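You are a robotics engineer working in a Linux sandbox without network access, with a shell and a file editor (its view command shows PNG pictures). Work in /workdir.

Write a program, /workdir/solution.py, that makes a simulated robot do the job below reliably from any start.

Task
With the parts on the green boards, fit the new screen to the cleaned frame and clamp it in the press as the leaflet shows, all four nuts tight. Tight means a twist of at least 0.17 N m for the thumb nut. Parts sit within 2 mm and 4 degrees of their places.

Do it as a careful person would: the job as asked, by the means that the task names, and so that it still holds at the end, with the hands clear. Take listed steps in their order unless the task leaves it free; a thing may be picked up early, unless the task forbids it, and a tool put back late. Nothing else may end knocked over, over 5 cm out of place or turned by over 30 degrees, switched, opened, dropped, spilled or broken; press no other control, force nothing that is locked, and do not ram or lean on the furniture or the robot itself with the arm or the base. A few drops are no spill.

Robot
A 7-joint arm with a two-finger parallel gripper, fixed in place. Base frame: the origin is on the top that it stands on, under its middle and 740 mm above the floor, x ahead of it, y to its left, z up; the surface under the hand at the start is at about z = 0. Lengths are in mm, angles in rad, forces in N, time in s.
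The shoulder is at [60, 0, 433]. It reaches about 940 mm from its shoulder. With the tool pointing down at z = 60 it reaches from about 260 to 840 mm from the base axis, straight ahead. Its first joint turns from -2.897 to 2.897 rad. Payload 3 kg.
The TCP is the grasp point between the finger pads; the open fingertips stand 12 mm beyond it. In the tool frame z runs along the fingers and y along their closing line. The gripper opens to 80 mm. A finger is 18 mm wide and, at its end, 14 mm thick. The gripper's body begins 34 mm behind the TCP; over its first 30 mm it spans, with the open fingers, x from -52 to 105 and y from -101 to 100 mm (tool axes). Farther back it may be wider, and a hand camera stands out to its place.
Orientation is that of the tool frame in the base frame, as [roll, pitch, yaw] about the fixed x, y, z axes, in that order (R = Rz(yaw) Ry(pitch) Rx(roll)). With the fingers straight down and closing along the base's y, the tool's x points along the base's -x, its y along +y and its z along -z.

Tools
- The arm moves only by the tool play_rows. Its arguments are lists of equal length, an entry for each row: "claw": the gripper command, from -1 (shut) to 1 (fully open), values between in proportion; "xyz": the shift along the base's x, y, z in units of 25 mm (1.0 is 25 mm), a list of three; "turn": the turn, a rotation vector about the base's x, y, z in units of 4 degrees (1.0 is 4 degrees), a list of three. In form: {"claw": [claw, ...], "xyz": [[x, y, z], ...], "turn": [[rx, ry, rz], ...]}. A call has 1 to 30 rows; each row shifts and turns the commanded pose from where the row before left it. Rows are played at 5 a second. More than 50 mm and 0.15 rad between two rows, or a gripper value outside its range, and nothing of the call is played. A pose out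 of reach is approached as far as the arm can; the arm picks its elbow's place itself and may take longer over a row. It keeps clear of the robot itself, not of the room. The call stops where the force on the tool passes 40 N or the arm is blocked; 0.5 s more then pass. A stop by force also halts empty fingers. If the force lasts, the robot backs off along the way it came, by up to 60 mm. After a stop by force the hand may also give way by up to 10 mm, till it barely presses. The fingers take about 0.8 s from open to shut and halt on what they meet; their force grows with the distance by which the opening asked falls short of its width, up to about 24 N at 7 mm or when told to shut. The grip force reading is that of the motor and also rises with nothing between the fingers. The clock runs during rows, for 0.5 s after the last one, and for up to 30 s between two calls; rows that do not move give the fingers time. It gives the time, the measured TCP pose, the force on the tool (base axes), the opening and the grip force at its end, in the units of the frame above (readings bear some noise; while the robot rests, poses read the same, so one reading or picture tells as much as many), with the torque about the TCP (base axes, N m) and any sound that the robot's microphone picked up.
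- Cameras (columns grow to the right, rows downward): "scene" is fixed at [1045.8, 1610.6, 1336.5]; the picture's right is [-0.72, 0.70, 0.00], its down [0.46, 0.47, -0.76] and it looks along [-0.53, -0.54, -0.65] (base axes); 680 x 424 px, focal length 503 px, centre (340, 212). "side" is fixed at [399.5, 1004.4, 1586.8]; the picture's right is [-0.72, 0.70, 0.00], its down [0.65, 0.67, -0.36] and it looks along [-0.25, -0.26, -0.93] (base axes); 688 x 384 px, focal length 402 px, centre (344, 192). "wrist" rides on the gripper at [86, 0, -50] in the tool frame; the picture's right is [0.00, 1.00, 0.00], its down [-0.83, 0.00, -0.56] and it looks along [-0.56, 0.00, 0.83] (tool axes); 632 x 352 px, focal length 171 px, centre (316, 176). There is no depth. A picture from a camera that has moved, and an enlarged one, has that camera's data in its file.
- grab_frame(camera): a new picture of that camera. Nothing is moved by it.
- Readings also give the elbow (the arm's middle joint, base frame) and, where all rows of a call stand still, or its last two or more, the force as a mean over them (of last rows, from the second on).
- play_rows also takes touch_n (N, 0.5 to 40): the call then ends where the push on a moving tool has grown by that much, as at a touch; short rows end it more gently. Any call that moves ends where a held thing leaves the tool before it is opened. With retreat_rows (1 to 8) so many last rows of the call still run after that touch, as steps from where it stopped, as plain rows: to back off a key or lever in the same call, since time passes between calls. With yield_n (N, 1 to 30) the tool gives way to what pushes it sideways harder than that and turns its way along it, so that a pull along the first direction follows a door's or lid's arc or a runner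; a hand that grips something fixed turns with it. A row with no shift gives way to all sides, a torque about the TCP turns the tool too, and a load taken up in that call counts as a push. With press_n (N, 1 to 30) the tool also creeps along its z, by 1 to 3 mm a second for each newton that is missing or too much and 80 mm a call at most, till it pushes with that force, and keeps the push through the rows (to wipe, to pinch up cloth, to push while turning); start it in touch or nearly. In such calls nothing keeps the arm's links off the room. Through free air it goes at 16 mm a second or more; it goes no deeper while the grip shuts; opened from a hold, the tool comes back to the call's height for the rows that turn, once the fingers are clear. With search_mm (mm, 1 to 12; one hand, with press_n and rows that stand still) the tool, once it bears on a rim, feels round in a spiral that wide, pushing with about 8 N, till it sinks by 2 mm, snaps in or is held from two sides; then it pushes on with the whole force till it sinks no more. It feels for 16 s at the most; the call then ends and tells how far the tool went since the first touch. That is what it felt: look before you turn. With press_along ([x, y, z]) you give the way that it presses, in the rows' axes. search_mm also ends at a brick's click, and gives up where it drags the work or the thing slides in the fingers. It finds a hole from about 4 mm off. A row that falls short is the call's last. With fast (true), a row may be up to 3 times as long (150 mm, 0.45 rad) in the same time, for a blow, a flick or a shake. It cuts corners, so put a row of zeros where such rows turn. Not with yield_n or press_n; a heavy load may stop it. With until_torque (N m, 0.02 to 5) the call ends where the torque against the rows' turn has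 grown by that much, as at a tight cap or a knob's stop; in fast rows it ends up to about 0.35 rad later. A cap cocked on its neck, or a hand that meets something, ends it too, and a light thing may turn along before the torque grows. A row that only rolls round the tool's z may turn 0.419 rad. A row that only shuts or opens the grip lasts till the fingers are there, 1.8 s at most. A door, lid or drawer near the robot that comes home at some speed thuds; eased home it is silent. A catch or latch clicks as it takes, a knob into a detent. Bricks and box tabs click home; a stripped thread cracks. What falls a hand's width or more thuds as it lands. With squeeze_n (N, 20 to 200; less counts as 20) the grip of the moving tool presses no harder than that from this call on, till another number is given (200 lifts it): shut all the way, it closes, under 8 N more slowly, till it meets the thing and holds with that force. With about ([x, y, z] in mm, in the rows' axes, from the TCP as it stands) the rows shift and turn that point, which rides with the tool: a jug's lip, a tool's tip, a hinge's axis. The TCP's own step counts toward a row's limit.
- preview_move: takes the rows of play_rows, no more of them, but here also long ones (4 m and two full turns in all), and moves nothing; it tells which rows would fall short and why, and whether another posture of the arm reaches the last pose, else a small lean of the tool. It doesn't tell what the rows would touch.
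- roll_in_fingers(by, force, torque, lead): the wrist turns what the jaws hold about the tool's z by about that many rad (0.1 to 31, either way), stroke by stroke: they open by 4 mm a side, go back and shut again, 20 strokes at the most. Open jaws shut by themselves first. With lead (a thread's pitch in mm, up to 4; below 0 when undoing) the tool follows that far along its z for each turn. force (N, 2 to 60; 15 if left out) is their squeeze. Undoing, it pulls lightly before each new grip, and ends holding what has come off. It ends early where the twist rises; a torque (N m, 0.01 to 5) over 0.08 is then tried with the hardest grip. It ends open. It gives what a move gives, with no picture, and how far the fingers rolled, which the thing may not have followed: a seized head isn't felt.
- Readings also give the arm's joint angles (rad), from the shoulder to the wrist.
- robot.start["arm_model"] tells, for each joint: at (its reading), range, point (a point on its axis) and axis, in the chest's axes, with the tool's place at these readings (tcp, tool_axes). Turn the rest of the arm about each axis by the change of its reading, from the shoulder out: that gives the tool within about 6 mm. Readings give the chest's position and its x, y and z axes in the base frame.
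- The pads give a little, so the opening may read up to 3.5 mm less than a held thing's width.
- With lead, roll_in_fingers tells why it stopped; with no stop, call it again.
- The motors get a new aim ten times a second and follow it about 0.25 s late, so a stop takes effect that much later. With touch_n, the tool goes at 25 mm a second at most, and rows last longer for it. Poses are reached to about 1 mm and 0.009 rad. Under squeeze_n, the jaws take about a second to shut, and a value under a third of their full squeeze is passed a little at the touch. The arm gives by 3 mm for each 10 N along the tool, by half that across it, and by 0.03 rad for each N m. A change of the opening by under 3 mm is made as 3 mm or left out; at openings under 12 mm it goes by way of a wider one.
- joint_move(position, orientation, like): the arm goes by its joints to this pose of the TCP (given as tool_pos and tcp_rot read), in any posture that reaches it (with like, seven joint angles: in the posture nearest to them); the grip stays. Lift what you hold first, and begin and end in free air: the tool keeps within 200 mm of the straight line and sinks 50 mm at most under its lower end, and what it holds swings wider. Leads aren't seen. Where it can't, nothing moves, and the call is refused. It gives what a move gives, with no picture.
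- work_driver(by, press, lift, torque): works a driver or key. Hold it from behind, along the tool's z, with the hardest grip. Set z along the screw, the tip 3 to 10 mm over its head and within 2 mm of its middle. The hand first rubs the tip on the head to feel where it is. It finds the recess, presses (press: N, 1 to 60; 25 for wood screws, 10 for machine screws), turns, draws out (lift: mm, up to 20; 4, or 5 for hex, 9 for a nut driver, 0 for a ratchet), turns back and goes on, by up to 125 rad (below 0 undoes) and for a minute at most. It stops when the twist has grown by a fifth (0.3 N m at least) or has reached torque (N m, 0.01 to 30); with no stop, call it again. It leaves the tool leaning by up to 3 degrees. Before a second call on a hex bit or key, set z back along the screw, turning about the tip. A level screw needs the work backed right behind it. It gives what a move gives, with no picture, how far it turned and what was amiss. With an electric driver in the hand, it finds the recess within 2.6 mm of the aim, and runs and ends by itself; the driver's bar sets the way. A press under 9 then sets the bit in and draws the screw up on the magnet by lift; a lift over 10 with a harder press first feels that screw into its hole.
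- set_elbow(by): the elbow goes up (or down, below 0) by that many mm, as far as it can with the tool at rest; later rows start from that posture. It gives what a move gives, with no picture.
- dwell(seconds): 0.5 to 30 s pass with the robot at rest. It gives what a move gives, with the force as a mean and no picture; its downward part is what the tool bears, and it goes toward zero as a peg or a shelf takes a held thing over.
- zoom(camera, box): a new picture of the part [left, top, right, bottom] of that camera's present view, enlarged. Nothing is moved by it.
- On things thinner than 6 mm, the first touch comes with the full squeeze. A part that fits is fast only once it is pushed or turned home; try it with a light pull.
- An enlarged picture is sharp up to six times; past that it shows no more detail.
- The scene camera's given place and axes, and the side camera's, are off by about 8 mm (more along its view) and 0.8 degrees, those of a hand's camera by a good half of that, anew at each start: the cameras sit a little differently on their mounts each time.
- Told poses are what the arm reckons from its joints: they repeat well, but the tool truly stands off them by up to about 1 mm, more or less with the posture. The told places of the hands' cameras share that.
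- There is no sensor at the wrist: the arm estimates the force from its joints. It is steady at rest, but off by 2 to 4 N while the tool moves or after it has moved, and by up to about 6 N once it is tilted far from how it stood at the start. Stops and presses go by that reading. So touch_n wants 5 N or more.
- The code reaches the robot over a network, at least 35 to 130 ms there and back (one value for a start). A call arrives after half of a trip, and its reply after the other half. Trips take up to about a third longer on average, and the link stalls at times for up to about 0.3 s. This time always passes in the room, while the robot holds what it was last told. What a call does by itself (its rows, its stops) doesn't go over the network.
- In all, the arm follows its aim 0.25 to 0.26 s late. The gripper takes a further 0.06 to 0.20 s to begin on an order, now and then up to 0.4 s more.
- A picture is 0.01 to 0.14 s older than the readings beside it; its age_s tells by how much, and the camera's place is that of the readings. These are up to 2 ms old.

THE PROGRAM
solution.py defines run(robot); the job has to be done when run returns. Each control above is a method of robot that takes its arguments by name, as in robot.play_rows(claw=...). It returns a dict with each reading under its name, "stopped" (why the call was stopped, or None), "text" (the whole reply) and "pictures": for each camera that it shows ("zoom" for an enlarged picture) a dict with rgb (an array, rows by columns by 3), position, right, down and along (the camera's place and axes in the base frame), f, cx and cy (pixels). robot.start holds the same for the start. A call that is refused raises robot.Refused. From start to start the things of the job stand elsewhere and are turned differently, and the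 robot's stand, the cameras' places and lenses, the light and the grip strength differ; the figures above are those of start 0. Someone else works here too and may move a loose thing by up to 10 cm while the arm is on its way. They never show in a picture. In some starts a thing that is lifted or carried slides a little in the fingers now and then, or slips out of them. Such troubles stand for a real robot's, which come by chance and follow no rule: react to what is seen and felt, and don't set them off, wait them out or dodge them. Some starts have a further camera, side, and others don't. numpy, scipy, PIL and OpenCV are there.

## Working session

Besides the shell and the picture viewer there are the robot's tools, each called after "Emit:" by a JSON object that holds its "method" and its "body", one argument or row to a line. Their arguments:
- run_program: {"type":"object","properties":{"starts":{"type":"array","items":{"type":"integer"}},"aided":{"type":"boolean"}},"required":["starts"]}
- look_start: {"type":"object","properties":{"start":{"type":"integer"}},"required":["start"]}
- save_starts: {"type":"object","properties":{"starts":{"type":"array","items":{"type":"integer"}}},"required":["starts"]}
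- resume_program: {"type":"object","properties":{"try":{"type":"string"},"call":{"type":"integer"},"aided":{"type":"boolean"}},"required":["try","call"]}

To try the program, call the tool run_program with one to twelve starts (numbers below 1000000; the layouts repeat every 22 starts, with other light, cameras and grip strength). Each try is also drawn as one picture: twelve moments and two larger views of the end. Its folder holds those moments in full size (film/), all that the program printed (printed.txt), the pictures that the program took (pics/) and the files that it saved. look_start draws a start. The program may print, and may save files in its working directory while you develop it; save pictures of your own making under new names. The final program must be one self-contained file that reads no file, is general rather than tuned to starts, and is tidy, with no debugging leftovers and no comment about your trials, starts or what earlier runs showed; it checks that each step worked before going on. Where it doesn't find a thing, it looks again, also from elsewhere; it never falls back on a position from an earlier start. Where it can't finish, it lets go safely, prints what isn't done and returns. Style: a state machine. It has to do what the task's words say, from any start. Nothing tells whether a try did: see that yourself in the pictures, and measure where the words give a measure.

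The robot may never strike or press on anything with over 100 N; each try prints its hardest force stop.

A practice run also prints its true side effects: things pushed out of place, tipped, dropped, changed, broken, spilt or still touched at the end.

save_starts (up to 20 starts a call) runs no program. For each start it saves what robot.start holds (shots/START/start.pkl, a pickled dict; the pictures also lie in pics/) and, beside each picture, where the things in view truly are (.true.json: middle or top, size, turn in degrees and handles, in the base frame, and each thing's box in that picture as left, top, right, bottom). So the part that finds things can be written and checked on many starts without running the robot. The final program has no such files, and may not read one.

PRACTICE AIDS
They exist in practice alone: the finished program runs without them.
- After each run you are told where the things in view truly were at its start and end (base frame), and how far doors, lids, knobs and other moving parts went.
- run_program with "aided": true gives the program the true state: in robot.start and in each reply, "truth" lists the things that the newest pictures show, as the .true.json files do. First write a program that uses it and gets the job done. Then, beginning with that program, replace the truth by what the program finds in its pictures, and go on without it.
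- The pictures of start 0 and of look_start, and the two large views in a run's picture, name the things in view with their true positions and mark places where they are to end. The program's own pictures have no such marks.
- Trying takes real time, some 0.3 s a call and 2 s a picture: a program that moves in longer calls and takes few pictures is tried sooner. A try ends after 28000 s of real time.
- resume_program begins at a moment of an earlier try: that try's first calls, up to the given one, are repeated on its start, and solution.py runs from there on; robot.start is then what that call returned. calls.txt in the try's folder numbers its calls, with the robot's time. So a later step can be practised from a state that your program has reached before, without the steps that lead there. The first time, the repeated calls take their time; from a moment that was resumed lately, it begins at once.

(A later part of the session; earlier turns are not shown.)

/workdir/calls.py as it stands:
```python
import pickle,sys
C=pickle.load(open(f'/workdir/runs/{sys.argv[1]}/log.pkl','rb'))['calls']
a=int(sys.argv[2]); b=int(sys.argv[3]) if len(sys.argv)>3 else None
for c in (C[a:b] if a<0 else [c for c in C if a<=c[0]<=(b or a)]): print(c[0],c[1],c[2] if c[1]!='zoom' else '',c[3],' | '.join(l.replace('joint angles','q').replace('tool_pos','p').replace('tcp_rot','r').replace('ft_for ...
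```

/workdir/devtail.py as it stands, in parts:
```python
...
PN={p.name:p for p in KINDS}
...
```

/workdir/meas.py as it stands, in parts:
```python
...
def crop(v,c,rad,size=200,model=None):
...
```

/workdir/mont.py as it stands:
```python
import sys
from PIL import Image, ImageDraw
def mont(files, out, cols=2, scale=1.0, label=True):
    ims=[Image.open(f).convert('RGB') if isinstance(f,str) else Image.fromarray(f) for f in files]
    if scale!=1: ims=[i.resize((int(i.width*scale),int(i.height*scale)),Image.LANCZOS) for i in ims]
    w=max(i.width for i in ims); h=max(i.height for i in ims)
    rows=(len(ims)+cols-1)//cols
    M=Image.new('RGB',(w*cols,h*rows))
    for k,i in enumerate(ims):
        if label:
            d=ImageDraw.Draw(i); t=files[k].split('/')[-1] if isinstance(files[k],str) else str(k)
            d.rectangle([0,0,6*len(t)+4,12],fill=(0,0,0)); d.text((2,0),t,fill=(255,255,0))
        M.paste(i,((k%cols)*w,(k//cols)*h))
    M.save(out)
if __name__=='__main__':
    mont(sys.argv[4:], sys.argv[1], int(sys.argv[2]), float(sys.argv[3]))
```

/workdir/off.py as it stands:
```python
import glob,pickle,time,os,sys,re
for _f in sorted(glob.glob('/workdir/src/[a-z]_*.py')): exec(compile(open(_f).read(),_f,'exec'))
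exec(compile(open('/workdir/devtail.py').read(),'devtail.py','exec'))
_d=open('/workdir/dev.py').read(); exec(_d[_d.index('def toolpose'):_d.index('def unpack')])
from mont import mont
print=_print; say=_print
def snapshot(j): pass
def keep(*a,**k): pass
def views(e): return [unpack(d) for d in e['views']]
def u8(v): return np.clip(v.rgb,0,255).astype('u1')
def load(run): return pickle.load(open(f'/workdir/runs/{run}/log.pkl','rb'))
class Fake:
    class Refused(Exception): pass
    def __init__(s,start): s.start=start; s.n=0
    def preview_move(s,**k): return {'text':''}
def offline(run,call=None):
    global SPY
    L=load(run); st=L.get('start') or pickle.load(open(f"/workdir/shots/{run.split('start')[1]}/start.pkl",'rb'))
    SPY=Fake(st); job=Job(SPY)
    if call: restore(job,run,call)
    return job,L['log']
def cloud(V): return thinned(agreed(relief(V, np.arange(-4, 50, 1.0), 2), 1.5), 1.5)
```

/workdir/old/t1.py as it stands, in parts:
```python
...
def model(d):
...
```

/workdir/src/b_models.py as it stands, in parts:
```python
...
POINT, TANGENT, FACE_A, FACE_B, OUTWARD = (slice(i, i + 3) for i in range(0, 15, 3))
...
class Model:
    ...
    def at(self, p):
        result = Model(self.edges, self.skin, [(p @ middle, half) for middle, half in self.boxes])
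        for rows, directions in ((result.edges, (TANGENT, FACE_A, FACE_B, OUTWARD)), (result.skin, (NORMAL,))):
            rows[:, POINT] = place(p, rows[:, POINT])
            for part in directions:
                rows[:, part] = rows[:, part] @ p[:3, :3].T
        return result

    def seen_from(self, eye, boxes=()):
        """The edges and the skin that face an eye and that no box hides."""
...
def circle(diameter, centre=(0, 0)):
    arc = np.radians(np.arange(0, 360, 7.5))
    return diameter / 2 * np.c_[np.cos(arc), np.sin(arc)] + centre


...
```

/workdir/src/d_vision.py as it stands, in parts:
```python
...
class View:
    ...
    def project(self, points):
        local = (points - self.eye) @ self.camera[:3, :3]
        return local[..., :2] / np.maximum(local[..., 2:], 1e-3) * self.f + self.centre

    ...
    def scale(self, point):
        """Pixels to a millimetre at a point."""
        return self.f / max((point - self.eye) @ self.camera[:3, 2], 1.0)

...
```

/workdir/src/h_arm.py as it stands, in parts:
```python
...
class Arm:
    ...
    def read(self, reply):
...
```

```bash
cd /workdir; ./S 026_start5 260 830 "check|down|search|hand|shut|Troub|examine (scr|sel|pad|pla)" | cut -c1-130; W=420 ./S 026_start5 830 900 | grep -v "pre\|plan\|lead"
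```

```text
 263 L19    down False [ 0.5  0.7  0.9  0.1 -0.2  0.2] [-0.6  1.5  0.5]
 273 L19  check fingerprint reader [ 0.8  0.3 -1.3 -1.1 -4.3  0.3] belief 0.34 T[,0.2,,0.3,-1.0] t0 y0
 291 L22    shut 5.6 [0.4 0.0 0.0]
 297 L22    hand [-0.5 -0.1 -0.6 -0.0  0.6  0.0] belief 0.16 loose [-0.9 -0.9 -2.1] T[,0.0,-0.1,,1.1] t2 y0
 310 L23    down False [ 0.1 -0.0  5.7  0.3 -0.0 -0.2] [-0.2 -0.1  2.8]
 320 L23  check earpiece [ 0.2  0.5 -0.2  1.7  3.5  0.2] belief 0.26 T[-1.2,-0.2,-0.0] t35 y0
 329 L24  examine selfie camera [303.3 -36.2  17.5] -> [303.3 -35.8  18.0] tilt 0 belief 0.42 
 336 L25  examine selfie camera [360.8 -53.7  17.5] -> [360.5 -53.7  18.2] tilt 0 belief 0.43 
 359 L27  examine selfie camera [303.6 -35.4  16.7] -> [303.3 -35.8  18.2] tilt 0 belief 0.42 
 366 L28  examine selfie camera [361.1 -53.8  16.2] -> [360.5 -53.4  17.9] tilt 0 belief 0.42 
 373 L29  examine selfie camera [ 227.6 -160.0   10.9] -> [ 233.6 -167.1   14.3] tilt 176 belief 0.21 
 400 L31  examine selfie camera [360.9 -53.9  16.7] -> [360.6 -53.5  18.2] tilt 0 belief 0.43 
 409 L32  examine selfie camera [303.5 -36.0  18.8] -> [303.2 -35.9  18.4] tilt 0 belief 0.41 
 417 L33  examine selfie camera [504.6  39.8  13.0] -> [503.7  39.8  13.4] tilt 0 belief 0.41 
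 459 L35  examine selfie camera [ 221.2 -163.9    6.2] -> [ 230.7 -155.8   11.5] tilt 90 belief 0.25 
 468 L36  examine selfie camera [ 230.7 -155.8   11.5] -> [ 224.8 -158.3    5.2] tilt 88 belief 0.23 
 475 L37  examine selfie camera [293.7  92.5  16.2] -> [293.6  92.9  14.6] tilt 0 belief 0.56 T[-0.6,,0.1,,0.4] t0 y0
 488 L39    shut 7.6 [0.1 0.2 0.0]
 493 L39    hand [-0.3 -0.2 -0.4 -0.0 -0.2  0.0] belief 0.16 loose [ 0.1 -0.9 -2.5] T[,0.1,-0.4,,1.6] t6 y0
 498 L40    down False [-0.1 -0.3  2.7  0.2 -0.3  0.4] [0.1 0.3 0.9]
 508 L40  check selfie camera [-0.2  0.1 -1.2  2.4  2.1 -0.3] belief 0.30 T[,0.1,-0.6,-1.7] t0 y0
 515 L41  examine screen [672.7 345.0  10.0] -> [669.3 347.8  15.7] tilt 0 belief 0.55 T[,0.7,,0.2,-1.7] t0 y-179
 527 L43    shut 0.0 [-0.1  0.2  1.0]
 527 L43  >> Trouble: the fingers didn't shut on the screen
 538 L43  examine screen [669.3 347.8  15.7] -> [671.0 347.9  14.1] tilt 0 belief 0.76 T[-0.0,-0.9,-0.1] t0 y-179
 547 L45    shut 55.6 [ 0.5  0.1 -0.4]
 552 L45    hand [-0.2 -0.0 -0.2 -0.2  0.4 -0.1] belief 0.69 loose [-0.2 -0.2  0.4] T[-0.2,,0.0,-0.9] t0 y-179
 565 L46    down True [ 0.2  0.2  1.6 -0.0  0.0 -0.1] [ 0.6 -1.3  0.5]
 575 L46  check screen [-0.4  0.2 -0.3  0.4 -0.0 -0.1] belief 0.72 T[,0.1,,0.3,-0.9] t0 y-179
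 583 L47  examine pad [428.8 -39.7  16.2] -> [429.5 -40.2  16.3] tilt 0 belief 0.87 T[-0.5,,0.2,,0.7] t0 y0
 591 L49    shut 48.6 [-0.2 -0.9 -0.4]
 596 L49    hand [ 0.2  0.5  0.3 -0.1 -0.6  0.0] belief 0.50 loose [-0.4  1.3 -1.3] T[-0.5,-0.5,,0.6] t0 y0
 609 L50    down False [-0.1  0.4 -0.4 -0.1  0.0 -0.1] [ 0.0  0.0 -0.2]
 619 L50  check pad [-0.2  0.5 -1.1  0.6  1.1 -0.2] belief 0.66 T[,0.1,-0.7,-1.3] t0 y0
 638 L53    shut 12.4 [-0.4  1.3  0.7]
 643 L53    hand [ 0.0  0.0  0.0 -0.1  0.5  0.0] belief 0.47 loose [-0.5  0.5  0.9] T[,0.0,-0.9,,0.2] t0 y0
 646 L54    down False [-0.0 -0.3 -0.1  0.1  0.0 -0.2] [-0.2 -1.0  4.5]
 656 L54  check sleeve [-0.7 -0.5  0.2  0.4  0.6  0.1] belief 0.35 T[,0.1,-0.8,-0.4] t0 y0
 674 L57    shut 12.4 [ 0.8 -0.2 -0.3]
 679 L57    hand [-0.1 -0.0 -0.1 -0.1  0.2 -0.0] belief 0.44 loose [-0.8  0.3  0.4] T[,0.0,-0.3,-0.5] t0 y0
 693 L58    down False [-0.2  0.1 -0.1 -0.3 -0.1 -0.3] [ 2.2 -0.4  2.4]
 703 L58  check sleeve [-0.4 -0.4  0.5  0.3  0.4  0.3] belief 0.38 T[-0.1,-1.0,-0.4] t0 y0
 719 L61    shut 12.4 [ 0.6 -0.3  0.3]
 724 L61    hand [ 0.1 -0.1  0.2  0.1  0.1  0.0] belief 0.39 loose [-0.6  0.7  0.4] T[-0.3,-0.3,-1.3] t1 y0
 730 L62    down False [-0.1  0.0  0.1 -0.3 -0.0 -0.0] [1.3 0.4 3.6]
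 740 L62  check sleeve [-0.0  0.1  0.2  0.2  0.2 -0.1] belief 0.47 T[-0.2,,0.1,-0.4] t0 y0
 756 L65    shut 12.4 [0.8 0.4 0.8]
 762 L65    hand [-0.0 -0.0 -0.0 -0.1  0.4  0.0] belief 0.42 loose [-0.5  0.3  0.7] T[-0.1,-0.7,-0.4] t0 y0
 777 L66    down False [-0.4 -0.1  0.0  0.2  0.2  0.0] [-0.3 -0.1  3.6]
 787 L66  check sleeve [-0.6  0.1  0.3 -0.7  0.3  0.3] belief 0.43 T[-0.0,-0.7,-0.4] t0 y0
 794 L67  examine plate [417.7 409.9  15.0] -> [419.0 409.7  15.3] tilt 0 belief 0.60 T[-0.0,-0.7,,0.7] t0 y0
 806 L69    shut 21.2 [0.3 0.3 0.1]
 811 L69    hand [-0.2  0.1 -0.3  0.2 -0.2 -0.0] belief 0.57 loose [-0.1 -0.4 -0.2] T[,1.1,-0.0,,0.6] t0 y0
 819 L70    down False [-0.2  0.6 -0.2  0.1 -0.1  0.0] [ 0.9 -0.1  0.0]
 832 L70  check plate [ 0.1  0.2 -0.5  0.1  0.1  0.1] belief 0.58 T[-0.0,,0.2,-0.4] t0 y0
 832 L71  STEP 13 thumb nut 
 839 L71  examine thumb nut [281.0 200.0   7.0] -> [280.8 199.5   8.2] tilt 0 belief 0.57 T[,0.2,-0.5,-0.2] t0 y0
 847 L73    at [0.2 0.2 0.3] [0.7 0.2 0.7]
 848 L73    shut 22.4 [0.7 0.3 0.7]
 853 L73    hand [-0.2 -0.0 -0.3 -0.0 -0.4 -0.0] belief 0.39 loose [-0.5 -0.1 -0.9] T[-0.1,,0.3,-0.2] t1 y0
 865 L74    above [ 0.2 -0.5 10.3 -0.0 -0.0 -0.1] least 7.0
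 867 L74    down False [-0.4 -0.2  6.6  0.3  0.1  0.3] [-1.4 -3.0  0.4]
 868 L74    roll [-0.4 -0.2 12.9] 35.8 ['chest position: [-0.0, 0.1, 432.9]', 'chest axes: [[1.0, 0.0, 0.0], [0.0, 1.0, 0.0], [0.0, 0.0, 1.0]]', 'fingers rolled: 19.199', 'strokes: 7']
 869 L74    roll [ 0.4  1.3 10.6] 35.8 ['chest position: [-0.0, 0.1, 432.9]', 'chest axes: [[1.0, 0.0, 0.0], [0.0, 1.0, 0.0], [0.0, 0.0, 1.0]]', 'fingers rolled: 15.708', 'strokes: 6']
 870 L74    STOP roll_in_fingers the twist at the wrist rose to the torque asked for
 870 L74    roll [-0.6 -0.4 10.3] 35.8 ['chest axes: [[1.0, 0.0, 0.0], [0.0, 1.0, 0.0], [0.0, 0.0, 1.0]]', 'fingers rolled: 2.601', 'strokes: 3', 'stopped: the twist at the wrist rose to the torque asked for']
 879 L74  check thumb nut [-0.4  0.2 -0.1 -0.6 -0.3  0.7] belief 0.47 T[,0.1,-0.8,-0.9] t0 y0
 879 L75  STEP 14 thumb nut 
 886 L75  examine thumb nut [348.2 254.8   8.2] -> [347.3 255.2   8.0] tilt 0 belief 0.59 T[,0.7,-0.2,-0.0] t0 y0
 893 L77    at [ 0.1 -0.0  0.2] [ 0.4  1.7 -0.5]
 894 L77    shut 22.4 [ 0.4  1.6 -0.2]
 899 L77    hand [ 0.0  0.0  0.0 -0.1 -0.1 -0.0] belief 0.35 loose [-0.0  0.0 -0.1] T[,0.3,,0.4,-1.1] t0 y0
```

```bash
cd /workdir && ./S 026_start2 235 335 | cut -c1-150; ./S 026_start17 240 325 "plan|at |shut|exam" | cut -c1-150
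```

```text
 237 L16  examine fingerprint reader [330.6  21.5   6.1] -> [329.8  21.2   7.2] tilt 0 belief 0.51 T[,1.2,,0.8,-0.2] t0 y0
 237 L17  plan fingerprint reader cost 1.5 w 11 gap 4 [ 0.0  0.0 11.8] lean 0 0
 242 L17    pre [ 0.2 -0.6  0.0] belief 0.50 T[,1.2,,0.8,-0.2] t0 y0
 248 L18    at [-0.3  0.2 -0.3] [1.9 1.2 0.2]
 249 L18    shut 9.5 [1.9 1.3 0.2]
 254 L18    hand [-0.5  0.1 -0.7  0.1  0.1 -0.0] belief 0.28 loose [-0.8 -0.6  0.3] T[0.5,0.9,1.0] t5 y0
 259 L19    STOP play_rows stopped in row 1: the held thing left the tool; the commanded pose is now the measured one
 259 L19  >> Trouble: the part has left the fingers
 259 L19    in state insert
 270 L19  check fingerprint reader [ 0.1  0.4  0.7 -1.6 -4.1 -1.9] belief 0.15 T[0.7,0.2,1.1] t25 y0
 270 L20  >> Trouble: the fingerprint reader isn't seated
 270 L20    in state check
 277 L20  examine fingerprint reader [294.7 359.7  18.6] -> [294.5 358.9  18.4] tilt 156 belief 0.34 T[0.5,1.1,0.6] t25 y0
 285 L21  examine fingerprint reader [294.5 358.9  18.4] -> [294.6 358.8  19.0] tilt 153 belief 0.31 T[0.4,1.2,0.0] t25 y1
 304 L23  around [294.7 359.7   0.0] 9
 304 L23  leads fingerprint reader [1.35, 0.37, 0.32, 0.24, 0.2]
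 312 L23  examine fingerprint reader [294.0 359.7  18.6] -> [293.8 359.0  20.7] tilt 171 belief 0.31 T[,1.2,,1.0,-1.7] t25 y0
 319 L24  examine fingerprint reader [293.8 359.0  20.7] -> [294.3 358.8  18.4] tilt 24 belief 0.34 T[0.7,1.2,0.6] t25 y0
 319 L25  >> Trouble: there is no way to take hold of the fingerprint reader
 319 L25    in state plan_aside
 326 L25  examine fingerprint reader [294.3 358.8  18.4] -> [294.5 359.9  18.8] tilt 172 belief 0.28 T[0.5,0.1,0.2] t25 y2
 333 L26  examine fingerprint reader [294.5 359.9  18.8] -> [294.4 359.0  18.2] tilt 24 belief 0.33 T[0.6,1.0,0.8] t25 y0
 333 L27  >> Trouble: there is no way to take hold of the fingerprint reader
 333 L27    in state plan_aside
 241 L16  examine fingerprint reader [360.7 563.3   2.4] -> [360.2 560.0   3.2] tilt 0 belief 0.51 T[,0.8,-0.0,-1.2] t0 y0
 241 L17  plan fingerprint reader cost 13.0 w 15.873506473629428 gap 2 [ 2.6 -2.6 13.2] lean 16 16
 252 L18    at [ 0.5  0.0 -0.0] [ 0.0 -1.1  2.3]
 253 L18    shut 0.0 [ 0.6 -0.4  2.9]
 253 L18  >> Trouble: the fingers didn't shut on the fingerprint reader
 263 L18  examine fingerprint reader [360.2 560.0   3.2] -> [358.8 558.9   2.7] tilt 0 belief 0.41 T[,1.2,,0.1,-0.7] t0 y0
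 270 L19  examine fingerprint reader [358.8 558.9   2.7] -> [360.4 558.9   3.1] tilt 0 belief 0.40 T[-0.4,,0.1,-1.1] t0 y0
 270 L20  plan fingerprint reader cost 14.8 w 15.87350647362943 gap 2 [ 1.2 -1.2 13.3] lean 16 16
 282 L21    at [ 0.2 -0.2 -0.1] [ 0.5 -1.3  0.2]
 283 L21    shut 0.0 [ 0.8 -0.4  3.3]
 283 L21  >> Trouble: the fingers didn't shut on the fingerprint reader
 293 L21  examine fingerprint reader [360.4 558.9   3.1] -> [358.7 559.7   3.2] tilt 0 belief 0.51 T[-0.7,-0.7,-1.2] t0 y0
 293 L22  plan fingerprint reader cost 21.9 w 15.87350647362943 gap 2 [ 2.6 -2.6 13.2] lean 16 16
 304 L23    at [-0.1  0.3 -0.2] [ 0.7 -1.4  0.8]
 305 L23    shut 0.0 [ 1.9 -1.1  3.4]
 305 L23  >> Trouble: the fingers didn't shut on the fingerprint reader
 315 L23  examine fingerprint reader [358.7 559.7   3.2] -> [357.5 560.5   2.2] tilt 0 belief 0.61 T[,0.5,-0.5,-0.2] t0 y0
 315 L24    in state plan_aside
 322 L24  examine fingerprint reader [357.5 560.5   2.2] -> [357.8 560.5   2.9] tilt 0 belief 0.48 T[,0.2,-0.5,-0.9] t0 y0
 322 L25    in state plan_aside
```

```bash
cd /workdir && cat > crop.py <<'EOF'
exec(open('off.py').read())
# crop.py run:idx[:view] ... ; R=radius mm ; M=1 draws the model
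ims=[]; R=float(os.environ.get('R',16))
for a in sys.argv[1:]:
    a=a.split(':'); e=load(a[0])['log'][int(a[1])]; part=PN.get(e['tag'].split(' ',1)[-1])
    w=load(a[0])['log'][int(a[3])]['where'] if len(a)>3 else e['where']
    for v in (views(e) if len(a)<3 or a[2]=='' else [views(e)[int(a[2])]]):
        c=v.project(w[:3,3]); r=R*v.scale(w[:3,3]); k=130/r
        M=np.array([[k,0,130-k*c[0]],[0,k,130-k*c[1]]]); im=cv2.warpAffine(u8(v),M,(260,260),flags=cv2.INTER_CUBIC)
        if os.environ.get('M') and part:
            for u in v.project(part.model.at(w).seen_from(v.eye)[0][:,POINT]): cv2.circle(im,tuple(int(x) for x in (M@np.r_[u,1])*16),12,(255,0,255),-1,cv2.LINE_AA,4)
        cv2.putText(im,f"{a[1]} {e['tag']}",(3,14),0,.45,(255,0,255),1); ims.append(im)
mont(ims,'v/a.png',int(os.environ.get('C',5)),1,label=False)
EOF
python3 crop.py 026_start5:22 026_start5:23 026_start5:39 026_start5:40::23 026_start2:18 026_start2:19:0 2>&1 | tail -3; ./S 026_start5 283 312 "plan|at |above"; python3 calls.py 026_start5 309 312 | cut -c1-150
```

```text
 290 L22    at [ 0.4  0.2 -0.2] [ 0.4  0.2 -0.1]
 309 L23    above [ 0.9 -1.1  7.8 -0.2 -0.0 -0.2] least 6.0
309 play_rows {} 1 t: 403.1 | p: [550.3, 176.2, 37.5] | r: [3.142, 0.148, -0.791] | F: [1.1, 0.5, 0.1] | opening: 5.6 | finger_force: 41.2 | q: [0.084
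310 play_rows {'touch_n': 6.0} 5 t: 404.7 | p: [549.1, 176.4, 35.4] | r: [3.142, 0.157, -0.79] | F: [-0.2, -0.1, 2.8] | opening: 5.6 | finger_force: 4
311 play_rows {} 1 t: 405.7 | p: [548.3, 176.3, 35.3] | r: [-3.138, 0.156, -0.782] | F: [0.2, -0.9, 4.5] | mean force: [-0.07, -1.14, 4.55] | opening:
312 play_rows {} 2 t: 406.7 | p: [549.6, 174.1, 48.2] | r: [3.141, 0.157, -0.782] | F: [-1.0, 0.8, -0.4] | opening: 10.6 | finger_force: 0.1 | q: [0.0
```

View /workdir/v/a.png

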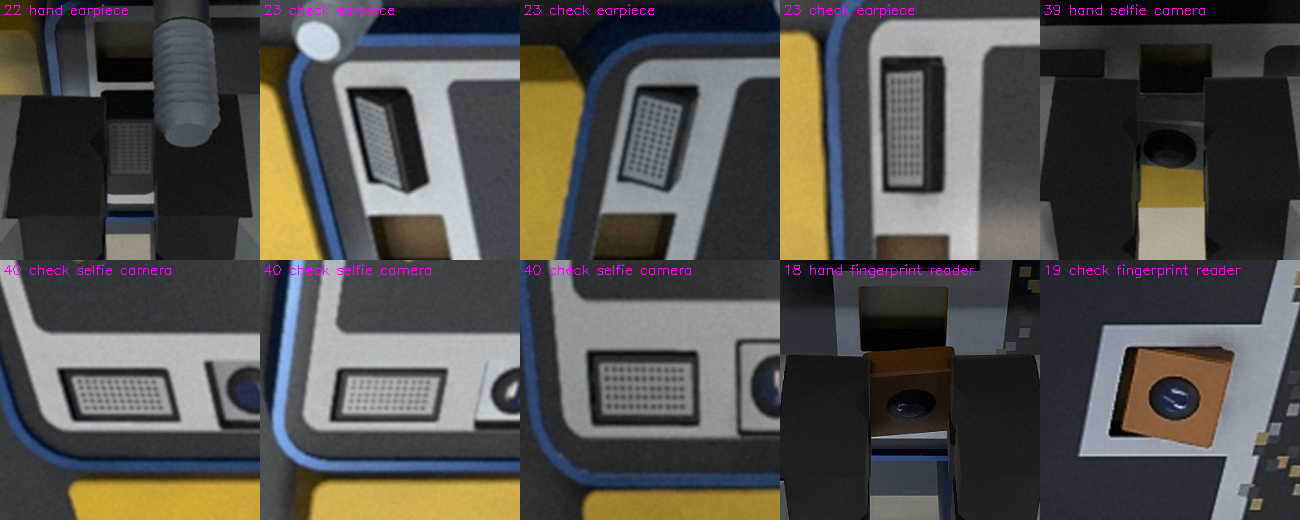

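```bash
cd /workdir && ls && wc -l src/*.py && cat src/a_* src/b_* src/c_*
```

```text
S
__pycache__
base.py
build.sh
cal2.pkl
cal3.pkl
calls.py
crop.py
dev.py
dev_cal.py
devtail.py
ed.py
exp.py
frw.pkl
grid.py
meas.py
mont.py
o1.txt
o2.txt
off.py
old
ortho.py
pics
pre.py
runs
shots
show.py
solution.py
src
st017.pkl
st020.pkl
st021.pkl
start0
t.py
truth_all.pkl
truthtab.py
v
   90 src/a_geometry.py
  157 src/b_models.py
  182 src/c_things.py
  123 src/d_vision.py
  126 src/e_fitting.py
  140 src/f_recognition.py
   87 src/g_hand.py
  209 src/h_arm.py
   80 src/i_bench.py
  205 src/j_scout.py
  180 src/k_grips.py
  110 src/l_finder.py
  117 src/m_hands.py
  194 src/z_run.py
 2000 total
import copy
import itertools

import cv2
import numpy as np
from scipy.sparse import coo_matrix
from scipy.sparse.csgraph import connected_components
from scipy.spatial import ConvexHull, cKDTree
from scipy.spatial.transform import Rotation

# ----------------------------------------------------------------------------------------------
# Geometry. Poses are 4 x 4 matrices, lengths are in mm.
# ----------------------------------------------------------------------------------------------

X, Y, Z = np.eye(3)


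def unit(v):
    v = np.asarray(v, float)
    return v / np.maximum(np.linalg.norm(v, axis=-1, keepdims=True), 1e-12)


def pose(position=(0, 0, 0), axes=np.eye(3)):
    result = np.eye(4)
    result[:3, :3], result[:3, 3] = axes, position
    return result


def shift(x=0.0, y=0.0, z=0.0):
    return pose((x, y, z))


def turn(axis, degrees):
    return pose(axes=Rotation.from_rotvec(unit(axis) * np.radians(degrees)).as_matrix())


def nudge(step):
    """The pose made of a shift step[:3] and a rotation vector step[3:]."""
    return pose(step[:3], Rotation.from_rotvec(step[3:]).as_matrix())


def inverse(p):
    return pose(-p[:3, :3].T @ p[:3, 3], p[:3, :3].T)


def place(p, points):
    return np.asarray(points, float) @ p[:3, :3].T + p[:3, 3]


def difference(goal, now):
    """The shift and the rotation vector, in base axes, that take one pose to another."""
    rotation = Rotation.from_matrix(goal[:3, :3] @ now[:3, :3].T).as_rotvec()
    return np.r_[goal[:3, 3] - now[:3, 3], rotation]


def moved(p, step):
    """A pose shifted and turned about its own origin by a step in base axes."""
    return pose(p[:3, 3] + step[:3], Rotation.from_rotvec(step[3:]).as_matrix() @ p[:3, :3])


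def angle(a, b):
    return np.degrees(np.arccos(np.clip(unit(a) @ unit(b), -1, 1)))


def heading(v):
    return np.degrees(np.arctan2(v[1], v[0]))


def wrap(degrees, period=360):
    return (degrees + period / 2) % period - period / 2


def upright(p):
    """A pose turned about its origin, by the shortest way, until its z points up."""
    axis = np.cross(p[:3, 2], Z) if p[2, 2] > -0.999 else p[:3, 1]
    return moved(p, np.r_[0, 0, 0, unit(axis) * np.radians(tilt(p))])


def tilt(p):
    return angle(p[:3, 2], Z)


def tool_down(yaw, pitch=0.0):
    """Fingers down and the camera looking along yaw; pitch lifts the camera's side."""
    return turn(Z, yaw) @ turn(Y, 180 + pitch)


def grid(xs, ys, z=0.0):
    gx, gy = np.meshgrid(xs, ys)
    return np.dstack([gx, gy, np.full(gx.shape, float(z))])


# ----------------------------------------------------------------------------------------------
# Models. A thing is told by samples of its edges, samples of its skin, and boxes that hide.
# ----------------------------------------------------------------------------------------------

POINT, TANGENT, FACE_A, FACE_B, OUTWARD = (slice(i, i + 3) for i in range(0, 15, 3))
ROUNDED, CONTRAST = 15, 16
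NORMAL, COLOUR = slice(3, 6), 6


class Model:
    def __init__(self, edges=(), skin=(), boxes=()):
        self.edges = np.reshape(edges, (-1, 17)).astype(float)
        self.skin = np.reshape(skin, (-1, 7)).astype(float)
        self.boxes = list(boxes)

    def __add__(self, other):
        return Model(np.vstack([self.edges, other.edges]), np.vstack([self.skin, other.skin]),
                     self.boxes + other.boxes)

    def at(self, p):
        result = Model(self.edges, self.skin, [(p @ middle, half) for middle, half in self.boxes])
        for rows, directions in ((result.edges, (TANGENT, FACE_A, FACE_B, OUTWARD)), (result.skin, (NORMAL,))):
            rows[:, POINT] = place(p, rows[:, POINT])
            for part in directions:
                rows[:, part] = rows[:, part] @ p[:3, :3].T
        return result

    def seen_from(self, eye, boxes=()):
        """The edges and the skin that face an eye and that no box hides."""
        sight = eye - self.edges[:, POINT]
        a, b = ((sight * self.edges[:, face]).sum(1) > 0 for face in (FACE_A, FACE_B))
        edges = self.edges[np.where(self.edges[:, ROUNDED] > 0, a != b, a | b)]
        facing = (unit(eye - self.skin[:, POINT]) * self.skin[:, NORMAL]).sum(1) > 0.25
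        skin = self.skin[facing & (self.skin[:, COLOUR] >= 0)]
        return [rows[~hidden(rows[:, POINT], eye, self.boxes + list(boxes))] for rows in (edges, skin)]


def box(low, high):
    low, high = np.minimum(low, high), np.maximum(low, high)
    return pose((low + high) / 2), (high - low) / 2


def hidden(points, eye, boxes):
    result = np.zeros(len(points), bool)
    for middle, half in boxes:
        start = place(inverse(middle), points)
        way = place(inverse(middle), eye) - start + 1e-9
        near, far = (-half - start) / way, (half - start) / way
        enters, leaves = np.minimum(near, far).max(1), np.maximum(near, far).min(1)
        result |= (enters < leaves) & (leaves > 0) & (enters < 1)
    return result


def distance_to(points, boxes):
    """How far points are from the nearest box; below zero inside one."""
    result = np.full(len(points), np.inf)
    for middle, half in boxes:
        beyond = abs(place(inverse(middle), points)) - half
        gap = np.linalg.norm(np.maximum(beyond, 0), axis=1) + np.minimum(beyond.max(1), 0)
        result = np.minimum(result, gap)
    return result


def rectangle(length, width, radius=0.0, centre=(0, 0)):
    """A counter-clockwise outline."""
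    points = []
    for quarter, (sx, sy) in enumerate(((1, 1), (-1, 1), (-1, -1), (1, -1))):
        arc = np.radians(90 * quarter + (np.linspace(0, 90, 7) if radius else np.zeros(1)))
        corner = np.array([sx * (length / 2 - radius), sy * (width / 2 - radius)])
        points.append(corner + radius * np.c_[np.cos(arc), np.sin(arc)])
    return np.vstack(points) + centre


def circle(diameter, centre=(0, 0)):
    arc = np.radians(np.arange(0, 360, 7.5))
    return diameter / 2 * np.c_[np.cos(arc), np.sin(arc)] + centre


def edge_model(points, tangents, face_a, face_b, outward, rounded=0, contrast=0):
    rows = np.empty((len(points), 17))
    rows[:, POINT], rows[:, TANGENT], rows[:, OUTWARD] = points, tangents, outward
    rows[:, FACE_A], rows[:, FACE_B] = face_a, face_b
    rows[:, ROUNDED], rows[:, CONTRAST] = rounded, contrast
    return Model(edges=rows)


def skin_model(points, normals, colour):
    rows = np.empty((len(points), 7))
    rows[:, POINT], rows[:, NORMAL], rows[:, COLOUR] = points, normals, colour
    return Model(skin=rows)


def along(outline, z, step, closed=True):
    """Evenly spaced points of an outline, with their tangents and outward normals."""
    outline = np.asarray(outline, float)
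    sides = (np.roll(outline, -1, 0) - outline)[:None if closed else -1]
    ends = np.cumsum(np.linalg.norm(sides, axis=1))
    count = max(int(round(ends[-1] / step)), 12 if closed else 2)
    at = (np.arange(count) + 0.5) * ends[-1] / count
    index = np.searchsorted(ends, at)
    tangents = np.c_[unit(sides)[index], np.zeros(count)]
    flat = outline[index] + sides[index] - tangents[:, :2] * (ends[index] - at)[:, None]
    return np.c_[flat, np.full(count, z)], tangents, np.cross(tangents, Z)


def mark(outline, z, step, contrast=0, facing=Z, closed=True):
    """An outline drawn on a face; contrast is 1 where it is brighter inside, -1 where darker."""
    points, tangents, outward = along(outline, z, step, closed)
    return edge_model(points, tangents, facing, facing, outward, 0, contrast)


def patch(outline, z, step, colour=-1, facing=Z, holes=()):
    """The skin of a level face."""
    def inside(shape, point):
        return cv2.pointPolygonTest(np.float32(shape), tuple(point[:2]), False) > 0

    low, high = np.min(outline, 0), np.max(outline, 0)
    counts = np.maximum(np.round((high - low) / step), 2)
    points = grid(*(a + (np.arange(n) + 0.5) * (b - a) / n for a, b, n in zip(low, high, counts)), z)
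    points = [p for p in points.reshape(-1, 3) if inside(outline, p) and not any(inside(h, p) for h in holes)]
    return skin_model(np.reshape(points, (-1, 3)), facing, colour)


def wall(outline, bottom, top, step, colour=-1):
    """The skin of upright sides."""
    count = max(int(round((top - bottom) / step)), 1)
    rings = (along(outline, bottom + (i + 0.5) * (top - bottom) / count, step) for i in range(count))
    return sum((skin_model(points, outward, colour) for points, _, outward in rings), Model())


def prism(outline, bottom, top, step, contrast=0):
    """The edges of an upright convex prism. Edges of rounded sides show only in outline."""
    model = Model()
    for z, facing in ((top, Z), (bottom, -Z)):
        points, tangents, outward = along(outline, z, step)
        model += edge_model(points, tangents, facing, outward, outward + facing, 0, contrast)
    after = np.cross(np.c_[unit(np.roll(outline, -1, 0) - outline), np.zeros(len(outline))], Z)
    before = np.roll(after, 1, 0)
    rounded = (after * before).sum(1) > 0.8
    count = int((top - bottom) / step)
    for i in range(count):
        points = np.c_[outline, np.full(len(outline), bottom + (i + 0.5) * (top - bottom) / count)]
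        model += edge_model(points, Z, before, after, before + after, rounded, contrast)
    return model


def solid(outline, bottom, top, step, colour=-1, contrast=0, holes=()):
    """The edges and the skin of an upright convex prism."""
    faces = patch(outline, top, step, colour, Z, holes) + patch(outline, bottom, step, colour, -Z, holes)
    return prism(outline, bottom, top, step, contrast) + wall(outline, bottom, top, step, colour) + faces


def core(x, y, bottom, top):
    """A box inside a solid, which hides what is behind it."""
    return Model(boxes=[box((-x, -y, bottom), (x, y, top))])


# ----------------------------------------------------------------------------------------------
# The things of the job. The press's frame lies on its top, with x along the arrow; a part's
# frame lies in its middle, with the axes that it has in the press.
# ----------------------------------------------------------------------------------------------

DARK, NOT_DARK, PALE, YELLOW, ORANGE, RED, GREEN, BLUE = range(8)


def corners(x, y):
    return [(x, y), (-x, y), (-x, -y), (x, -y)]


STUDS, STUD_HEIGHT = corners(52.2, 41.1), 33.0
PRESS_OUTLINE = rectangle(184.8, 108.6, 6)
READER_POCKET, EARPIECE_POCKET, SELFIE_POCKET = (-43.9, 0), (57.9, -16), (57.9, 0)
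FRAME_FLOOR, FRAME_RIM = 2.75, 3.9


def press_model():
    arrow = np.array([(0, -3), (8, -3), (8, -7.5), (18.5, 0), (8, 7.5), (8, 3), (0, 3)]) + (12.95, 44.2)
    model = mark(PRESS_OUTLINE, -1.06, 5, -1) + mark(arrow, 0, 2, 1) + patch(arrow, 0, 2, YELLOW)
    model += patch(rectangle(170, 70), 0, 12, DARK)
    for hole, stud in zip(corners(76.85, 15.05), STUDS):
        model += mark(circle(5.1, hole), 0, 2, -1) + mark(circle(4.1, stud), STUD_HEIGHT, 2)
    return model


def press_points():
    """The press as an obstacle."""
    model = patch(PRESS_OUTLINE, 0, 3) + wall(PRESS_OUTLINE, -12, 0.5, 2)
    for stud, rib in zip(STUDS, corners(31, 32.5)):
        model += wall(circle(6, stud), 0, STUD_HEIGHT, 1.5) + patch(circle(6, stud), STUD_HEIGHT, 1)
        model += patch(rectangle(18, 3, 0, rib), 6.3, 1)
    return model.skin[:, POINT]


def stop_model():
    model = solid(rectangle(16, 50, 2), -1.1, 8.5, 2, YELLOW) + core(7.2, 24.2, -0.8, 8.2)
    for y in (-15.05, 15.05):
        model += solid(circle(4.7, (0, y)), -7.6, -1.5, 1.2, PALE)
    return model


def frame_model():
    bay = [(-53.6, -23.15), (28.05, -23.15), (28.05, 23.15), (-53.6, 23.15),
           (-53.6, 9.3), (-34.85, 9.3), (-34.85, -9.3), (-53.6, -9.3)]
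    dark = [np.array(bay), rectangle(17.45, 47.4, 1.5, (40.8, 0)), rectangle(8.7, 11.5, 2, (57.7, 17.4))]
    pockets = [rectangle(11.4, 12.4, 0, READER_POCKET), rectangle(7.4, 13.4, 0, EARPIECE_POCKET),
               rectangle(9.4, 9.4, 0, SELFIE_POCKET)]
    sheet = rectangle(120.6, 52.4, 2.5, (2.7, 0))
    recess = rectangle(133.4, 57.4, 6.8)
    model = solid(rectangle(136, 60, 8.2), -4, FRAME_RIM, 4, holes=[recess]) + mark(recess, FRAME_RIM, 5, -1)
    model += mark(sheet, FRAME_FLOOR, 3, 1) + patch(sheet, FRAME_FLOOR, 4, PALE, holes=dark + pockets)
    model += patch(dark[0], FRAME_FLOOR, 9, DARK)
    return sum((mark(outline, FRAME_FLOOR, 2.5, -1) for outline in dark + pockets), model)


def lens_model(length, width, lens, height, colour):
    model = solid(rectangle(length, width, 0.3), -1.8, 2, 1, colour, holes=[circle(lens + 0.5)])
    model += patch(circle(lens - 2), height, 1, DARK) + patch(circle(lens - 2), -1.8, 1, NOT_DARK, -Z)
    return model + mark(circle(lens), height, 0.7, -1)


def earpiece_model():
    grille = rectangle(5.2, 11.2)
    model = solid(rectangle(6.9, 12.9, 0.3), -1.9, 1.9, 1, DARK, -1, [grille])
    return model + mark(grille, 1.9, 1, 1) + patch(grille, 1.9, 1.5, PALE) + patch(grille, -1.9, 1, DARK, -Z)


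def screen_model():
    outline, tab = rectangle(133, 57, 6.6), rectangle(9.35, 12.6, 2, (59.8, -17.6))
    model = mark(outline, 1, 3, -1) + patch(outline, 1, 9, DARK, holes=[tab]) + patch(outline, 1, 4)
    return model + wall(outline, -1, 1, 2) + mark(tab, 1, 1.5) + patch(tab, 1, 2, RED)


def sleeve_model():
    model = solid(circle(13.9), -8, 8, 1.5, PALE, holes=[circle(8.3)])
    for side in (1, -1):
        model += mark(circle(8.3), 8 * side, 1.5, -1, side * Z) + mark(circle(6.55), 7.25 * side, 1, -1, side * Z)
    return model


def plate_model():
    model = solid(rectangle(137.8, 103.8, 6), -15, -7, 4) + solid(circle(21.8), -7, 15.2, 2.5, DARK, -1)
    return sum((mark(circle(7.1, stud), -7, 2) for stud in STUDS), model + core(7, 7, -7, 15))


def nut_model():
    bore = [circle(7.5)]
    model = solid(circle(24.2), -3.5, 7.5, 2, YELLOW, holes=bore) + solid(circle(14), -7.5, -3.5, 2, YELLOW, holes=bore)
    model += mark(bore[0], 7.5, 1.2, -1) + mark(bore[0], -7.5, 1.2, -1, -Z)
    return model + core(8.3, 8.3, -3.2, 7.2) + core(8.3, 8.3, -3.2, 7.2).at(turn(Z, 45))


def board(length, width, z, gap):
    """The green board around a part that lies in its own place."""
    return skin_model(along(rectangle(length + 2 * gap, width + 2 * gap, gap), z, gap / 3)[0], Z, GREEN)


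def leans(axes, angles):
    return [turn(axis, degrees) for axis in axes for degrees in angles]


def rolls(axis, angles, z):
    return [shift(z=z) @ turn(axis, degrees) @ shift(z=-z) for degrees in angles]


class Part:
    """A kind of part.

    folds: into how many like pieces a full turn about its z falls (0: it is round).
    sign: the colour, or the heights above the bench, by which it is first noticed.
    leans: how it may lie if it isn't upright. twins: other poses in which it looks much the same.
    body: the length, width, bottom and top of what the fingers hold.
    bite: how far below that top the fingertips should be.
    entry: how far above its seat it first meets something. drop: from how far it may be let go.
    floor: the height, from its seated middle, of what the fingertips would land on.
    rests: the tilts at which it stays put on the bench. home: what is around it in its own place.
    """

    def __init__(self, name, model, folds, sign, leans, body, bite, entry, drop, floor,
                 rests=(0,), twins=(), home=None):
        self.name, self.model, self.folds, self.sign, self.leans = name, model, folds, sign, leans
        self.body, self.bite, self.entry, self.drop, self.floor = body, bite, entry, drop, floor
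        self.rests, self.twins, self.home = rests, twins, home
        self.points = np.vstack([model.edges[:, POINT], model.skin[:, POINT]])
        self.low, self.high = self.points.min(0), self.points.max(0)
        self.radius = np.linalg.norm(self.points, axis=1).max()
        self.large = self.radius > 50

    def upright_turns(self, step):
        return [turn(Z, yaw) for yaw in (np.arange(0, 360 / self.folds, step) if self.folds else [0])]

    def leaning_turns(self, step):
        return [turn(Z, yaw) @ lean for lean in self.leans for yaw in np.arange(0, 360, step)]

    def like_turns(self):
        return [turn(Z, yaw) for yaw in np.arange(0, 360, 360 / (self.folds or 24))]

    def box(self, where):
        middle, half = box(self.low, self.high)
        return where @ middle, half


PRESS, PRESS_POINTS = press_model(), press_points()
SLANTS, TUMBLES = leans((X, Y), (8, -8)), leans((X, Y), (25, 50, 90)) + [turn(X, 180)]
STOP = Part("end stop", stop_model(), 2, YELLOW, leans([Y], (35, 55, 90, 180)) + leans([X], (15, 90)),
            (16, 50, -1.1, 8.5), bite=7, entry=7, drop=3, floor=-1.4, rests=(0, 50, 90), twins=rolls(Y, (90, 180, 270), 3.7))
FRAME = Part("frame", frame_model(), 1, (5, 30), SLANTS,
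             (120, 60, -4, FRAME_RIM), bite=4.5, entry=10, drop=0, floor=-4.2, twins=[turn(Z, 180)])
READER = Part("fingerprint reader", lens_model(10.9, 11.9, 5.9, 2.1, ORANGE), 2, ORANGE, TUMBLES,
              (11, 12, -1.8, 2), bite=2.2, entry=4, drop=3.5, floor=2, rests=(0, 90), twins=[turn(Z, 90), turn(X, 180)])
EARPIECE = Part("earpiece", earpiece_model(), 2, (-1, 30), TUMBLES, (7, 13, -1.9, 1.9), bite=2, entry=4, drop=6, floor=2,
                rests=(0, 90), twins=[turn(X, 180)], home=board(7, 13, -2, 5))
SELFIE = Part("selfie camera", lens_model(8.7, 8.7, 6.5, 2.45, PALE), 4, (-1, 30), TUMBLES, (9, 9, -1.8, 2),
              bite=2.2, entry=4, drop=4.5, floor=2.3, rests=(0, 90), twins=[turn(X, 180)], home=board(9, 9, -2, 5))
SCREEN = Part("screen", screen_model(), 1, (1, 30), SLANTS,
              (118, 57, -1, 1), bite=1.6, entry=1.2, drop=2.2, floor=0.25, twins=[turn(Z, 180)])
PAD = Part("pad", solid(rectangle(126, 52, 6), -2.4, 3.2, 4, RED), 2, RED, SLANTS,
           (112, 52, -3.2, 3.2), bite=4.5, entry=0, drop=0, floor=-3.4)
SLEEVE = Part("sleeve", sleeve_model(), 0, (9, 32), leans([Y], (25, 50, 70, 90)),
              (14, 14, -8, 8), bite=8, entry=33, drop=5, floor=-8, rests=(0, 90))
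PLATE = Part("plate", plate_model(), 2, (26, 62), SLANTS, (22, 22, -7, 15.2), bite=16, entry=17, drop=0, floor=-7)
NUT = Part("thumb nut", nut_model(), 0, YELLOW, leans([Y], (20, 43, 65, 90, 135, 180)),
           (24.5, 24.5, -3.5, 7.5), bite=9, entry=9, drop=0, floor=-7.5, rests=(0, 90), twins=rolls(Y, [180], 2))
KINDS = (STOP, FRAME, READER, EARPIECE, SELFIE, SCREEN, PAD, SLEEVE, PLATE, NUT)
SEATED = {}

# The leaflet's steps: each part, what it is placed by (the press or the frame), and its seat there.
CROSSWISE = [STUDS[i] for i in (0, 2, 1, 3)]
STEPS = ([(STOP, PRESS, (x, 0, 1.5)) for x in (-76.85, 76.85)]
         + [(FRAME, PRESS, (0, 0, 4.3)),
            (READER, FRAME, (*READER_POCKET, FRAME_FLOOR - 2)),
            (EARPIECE, FRAME, (*EARPIECE_POCKET, FRAME_FLOOR - 2)),
            (SELFIE, FRAME, (*SELFIE_POCKET, FRAME_FLOOR - 2.3)),
            (SCREEN, FRAME, (0, 0, FRAME_FLOOR + 0.9)),
            (PAD, FRAME, (0, 0, FRAME_FLOOR + 5.3))]
         + [(SLEEVE, PRESS, (*stud, 8)) for stud in STUDS]
         + [(PLATE, PRESS, (0, 0, 31))]
         + [(NUT, PRESS, (*stud, 31.5)) for stud in CROSSWISE])
```

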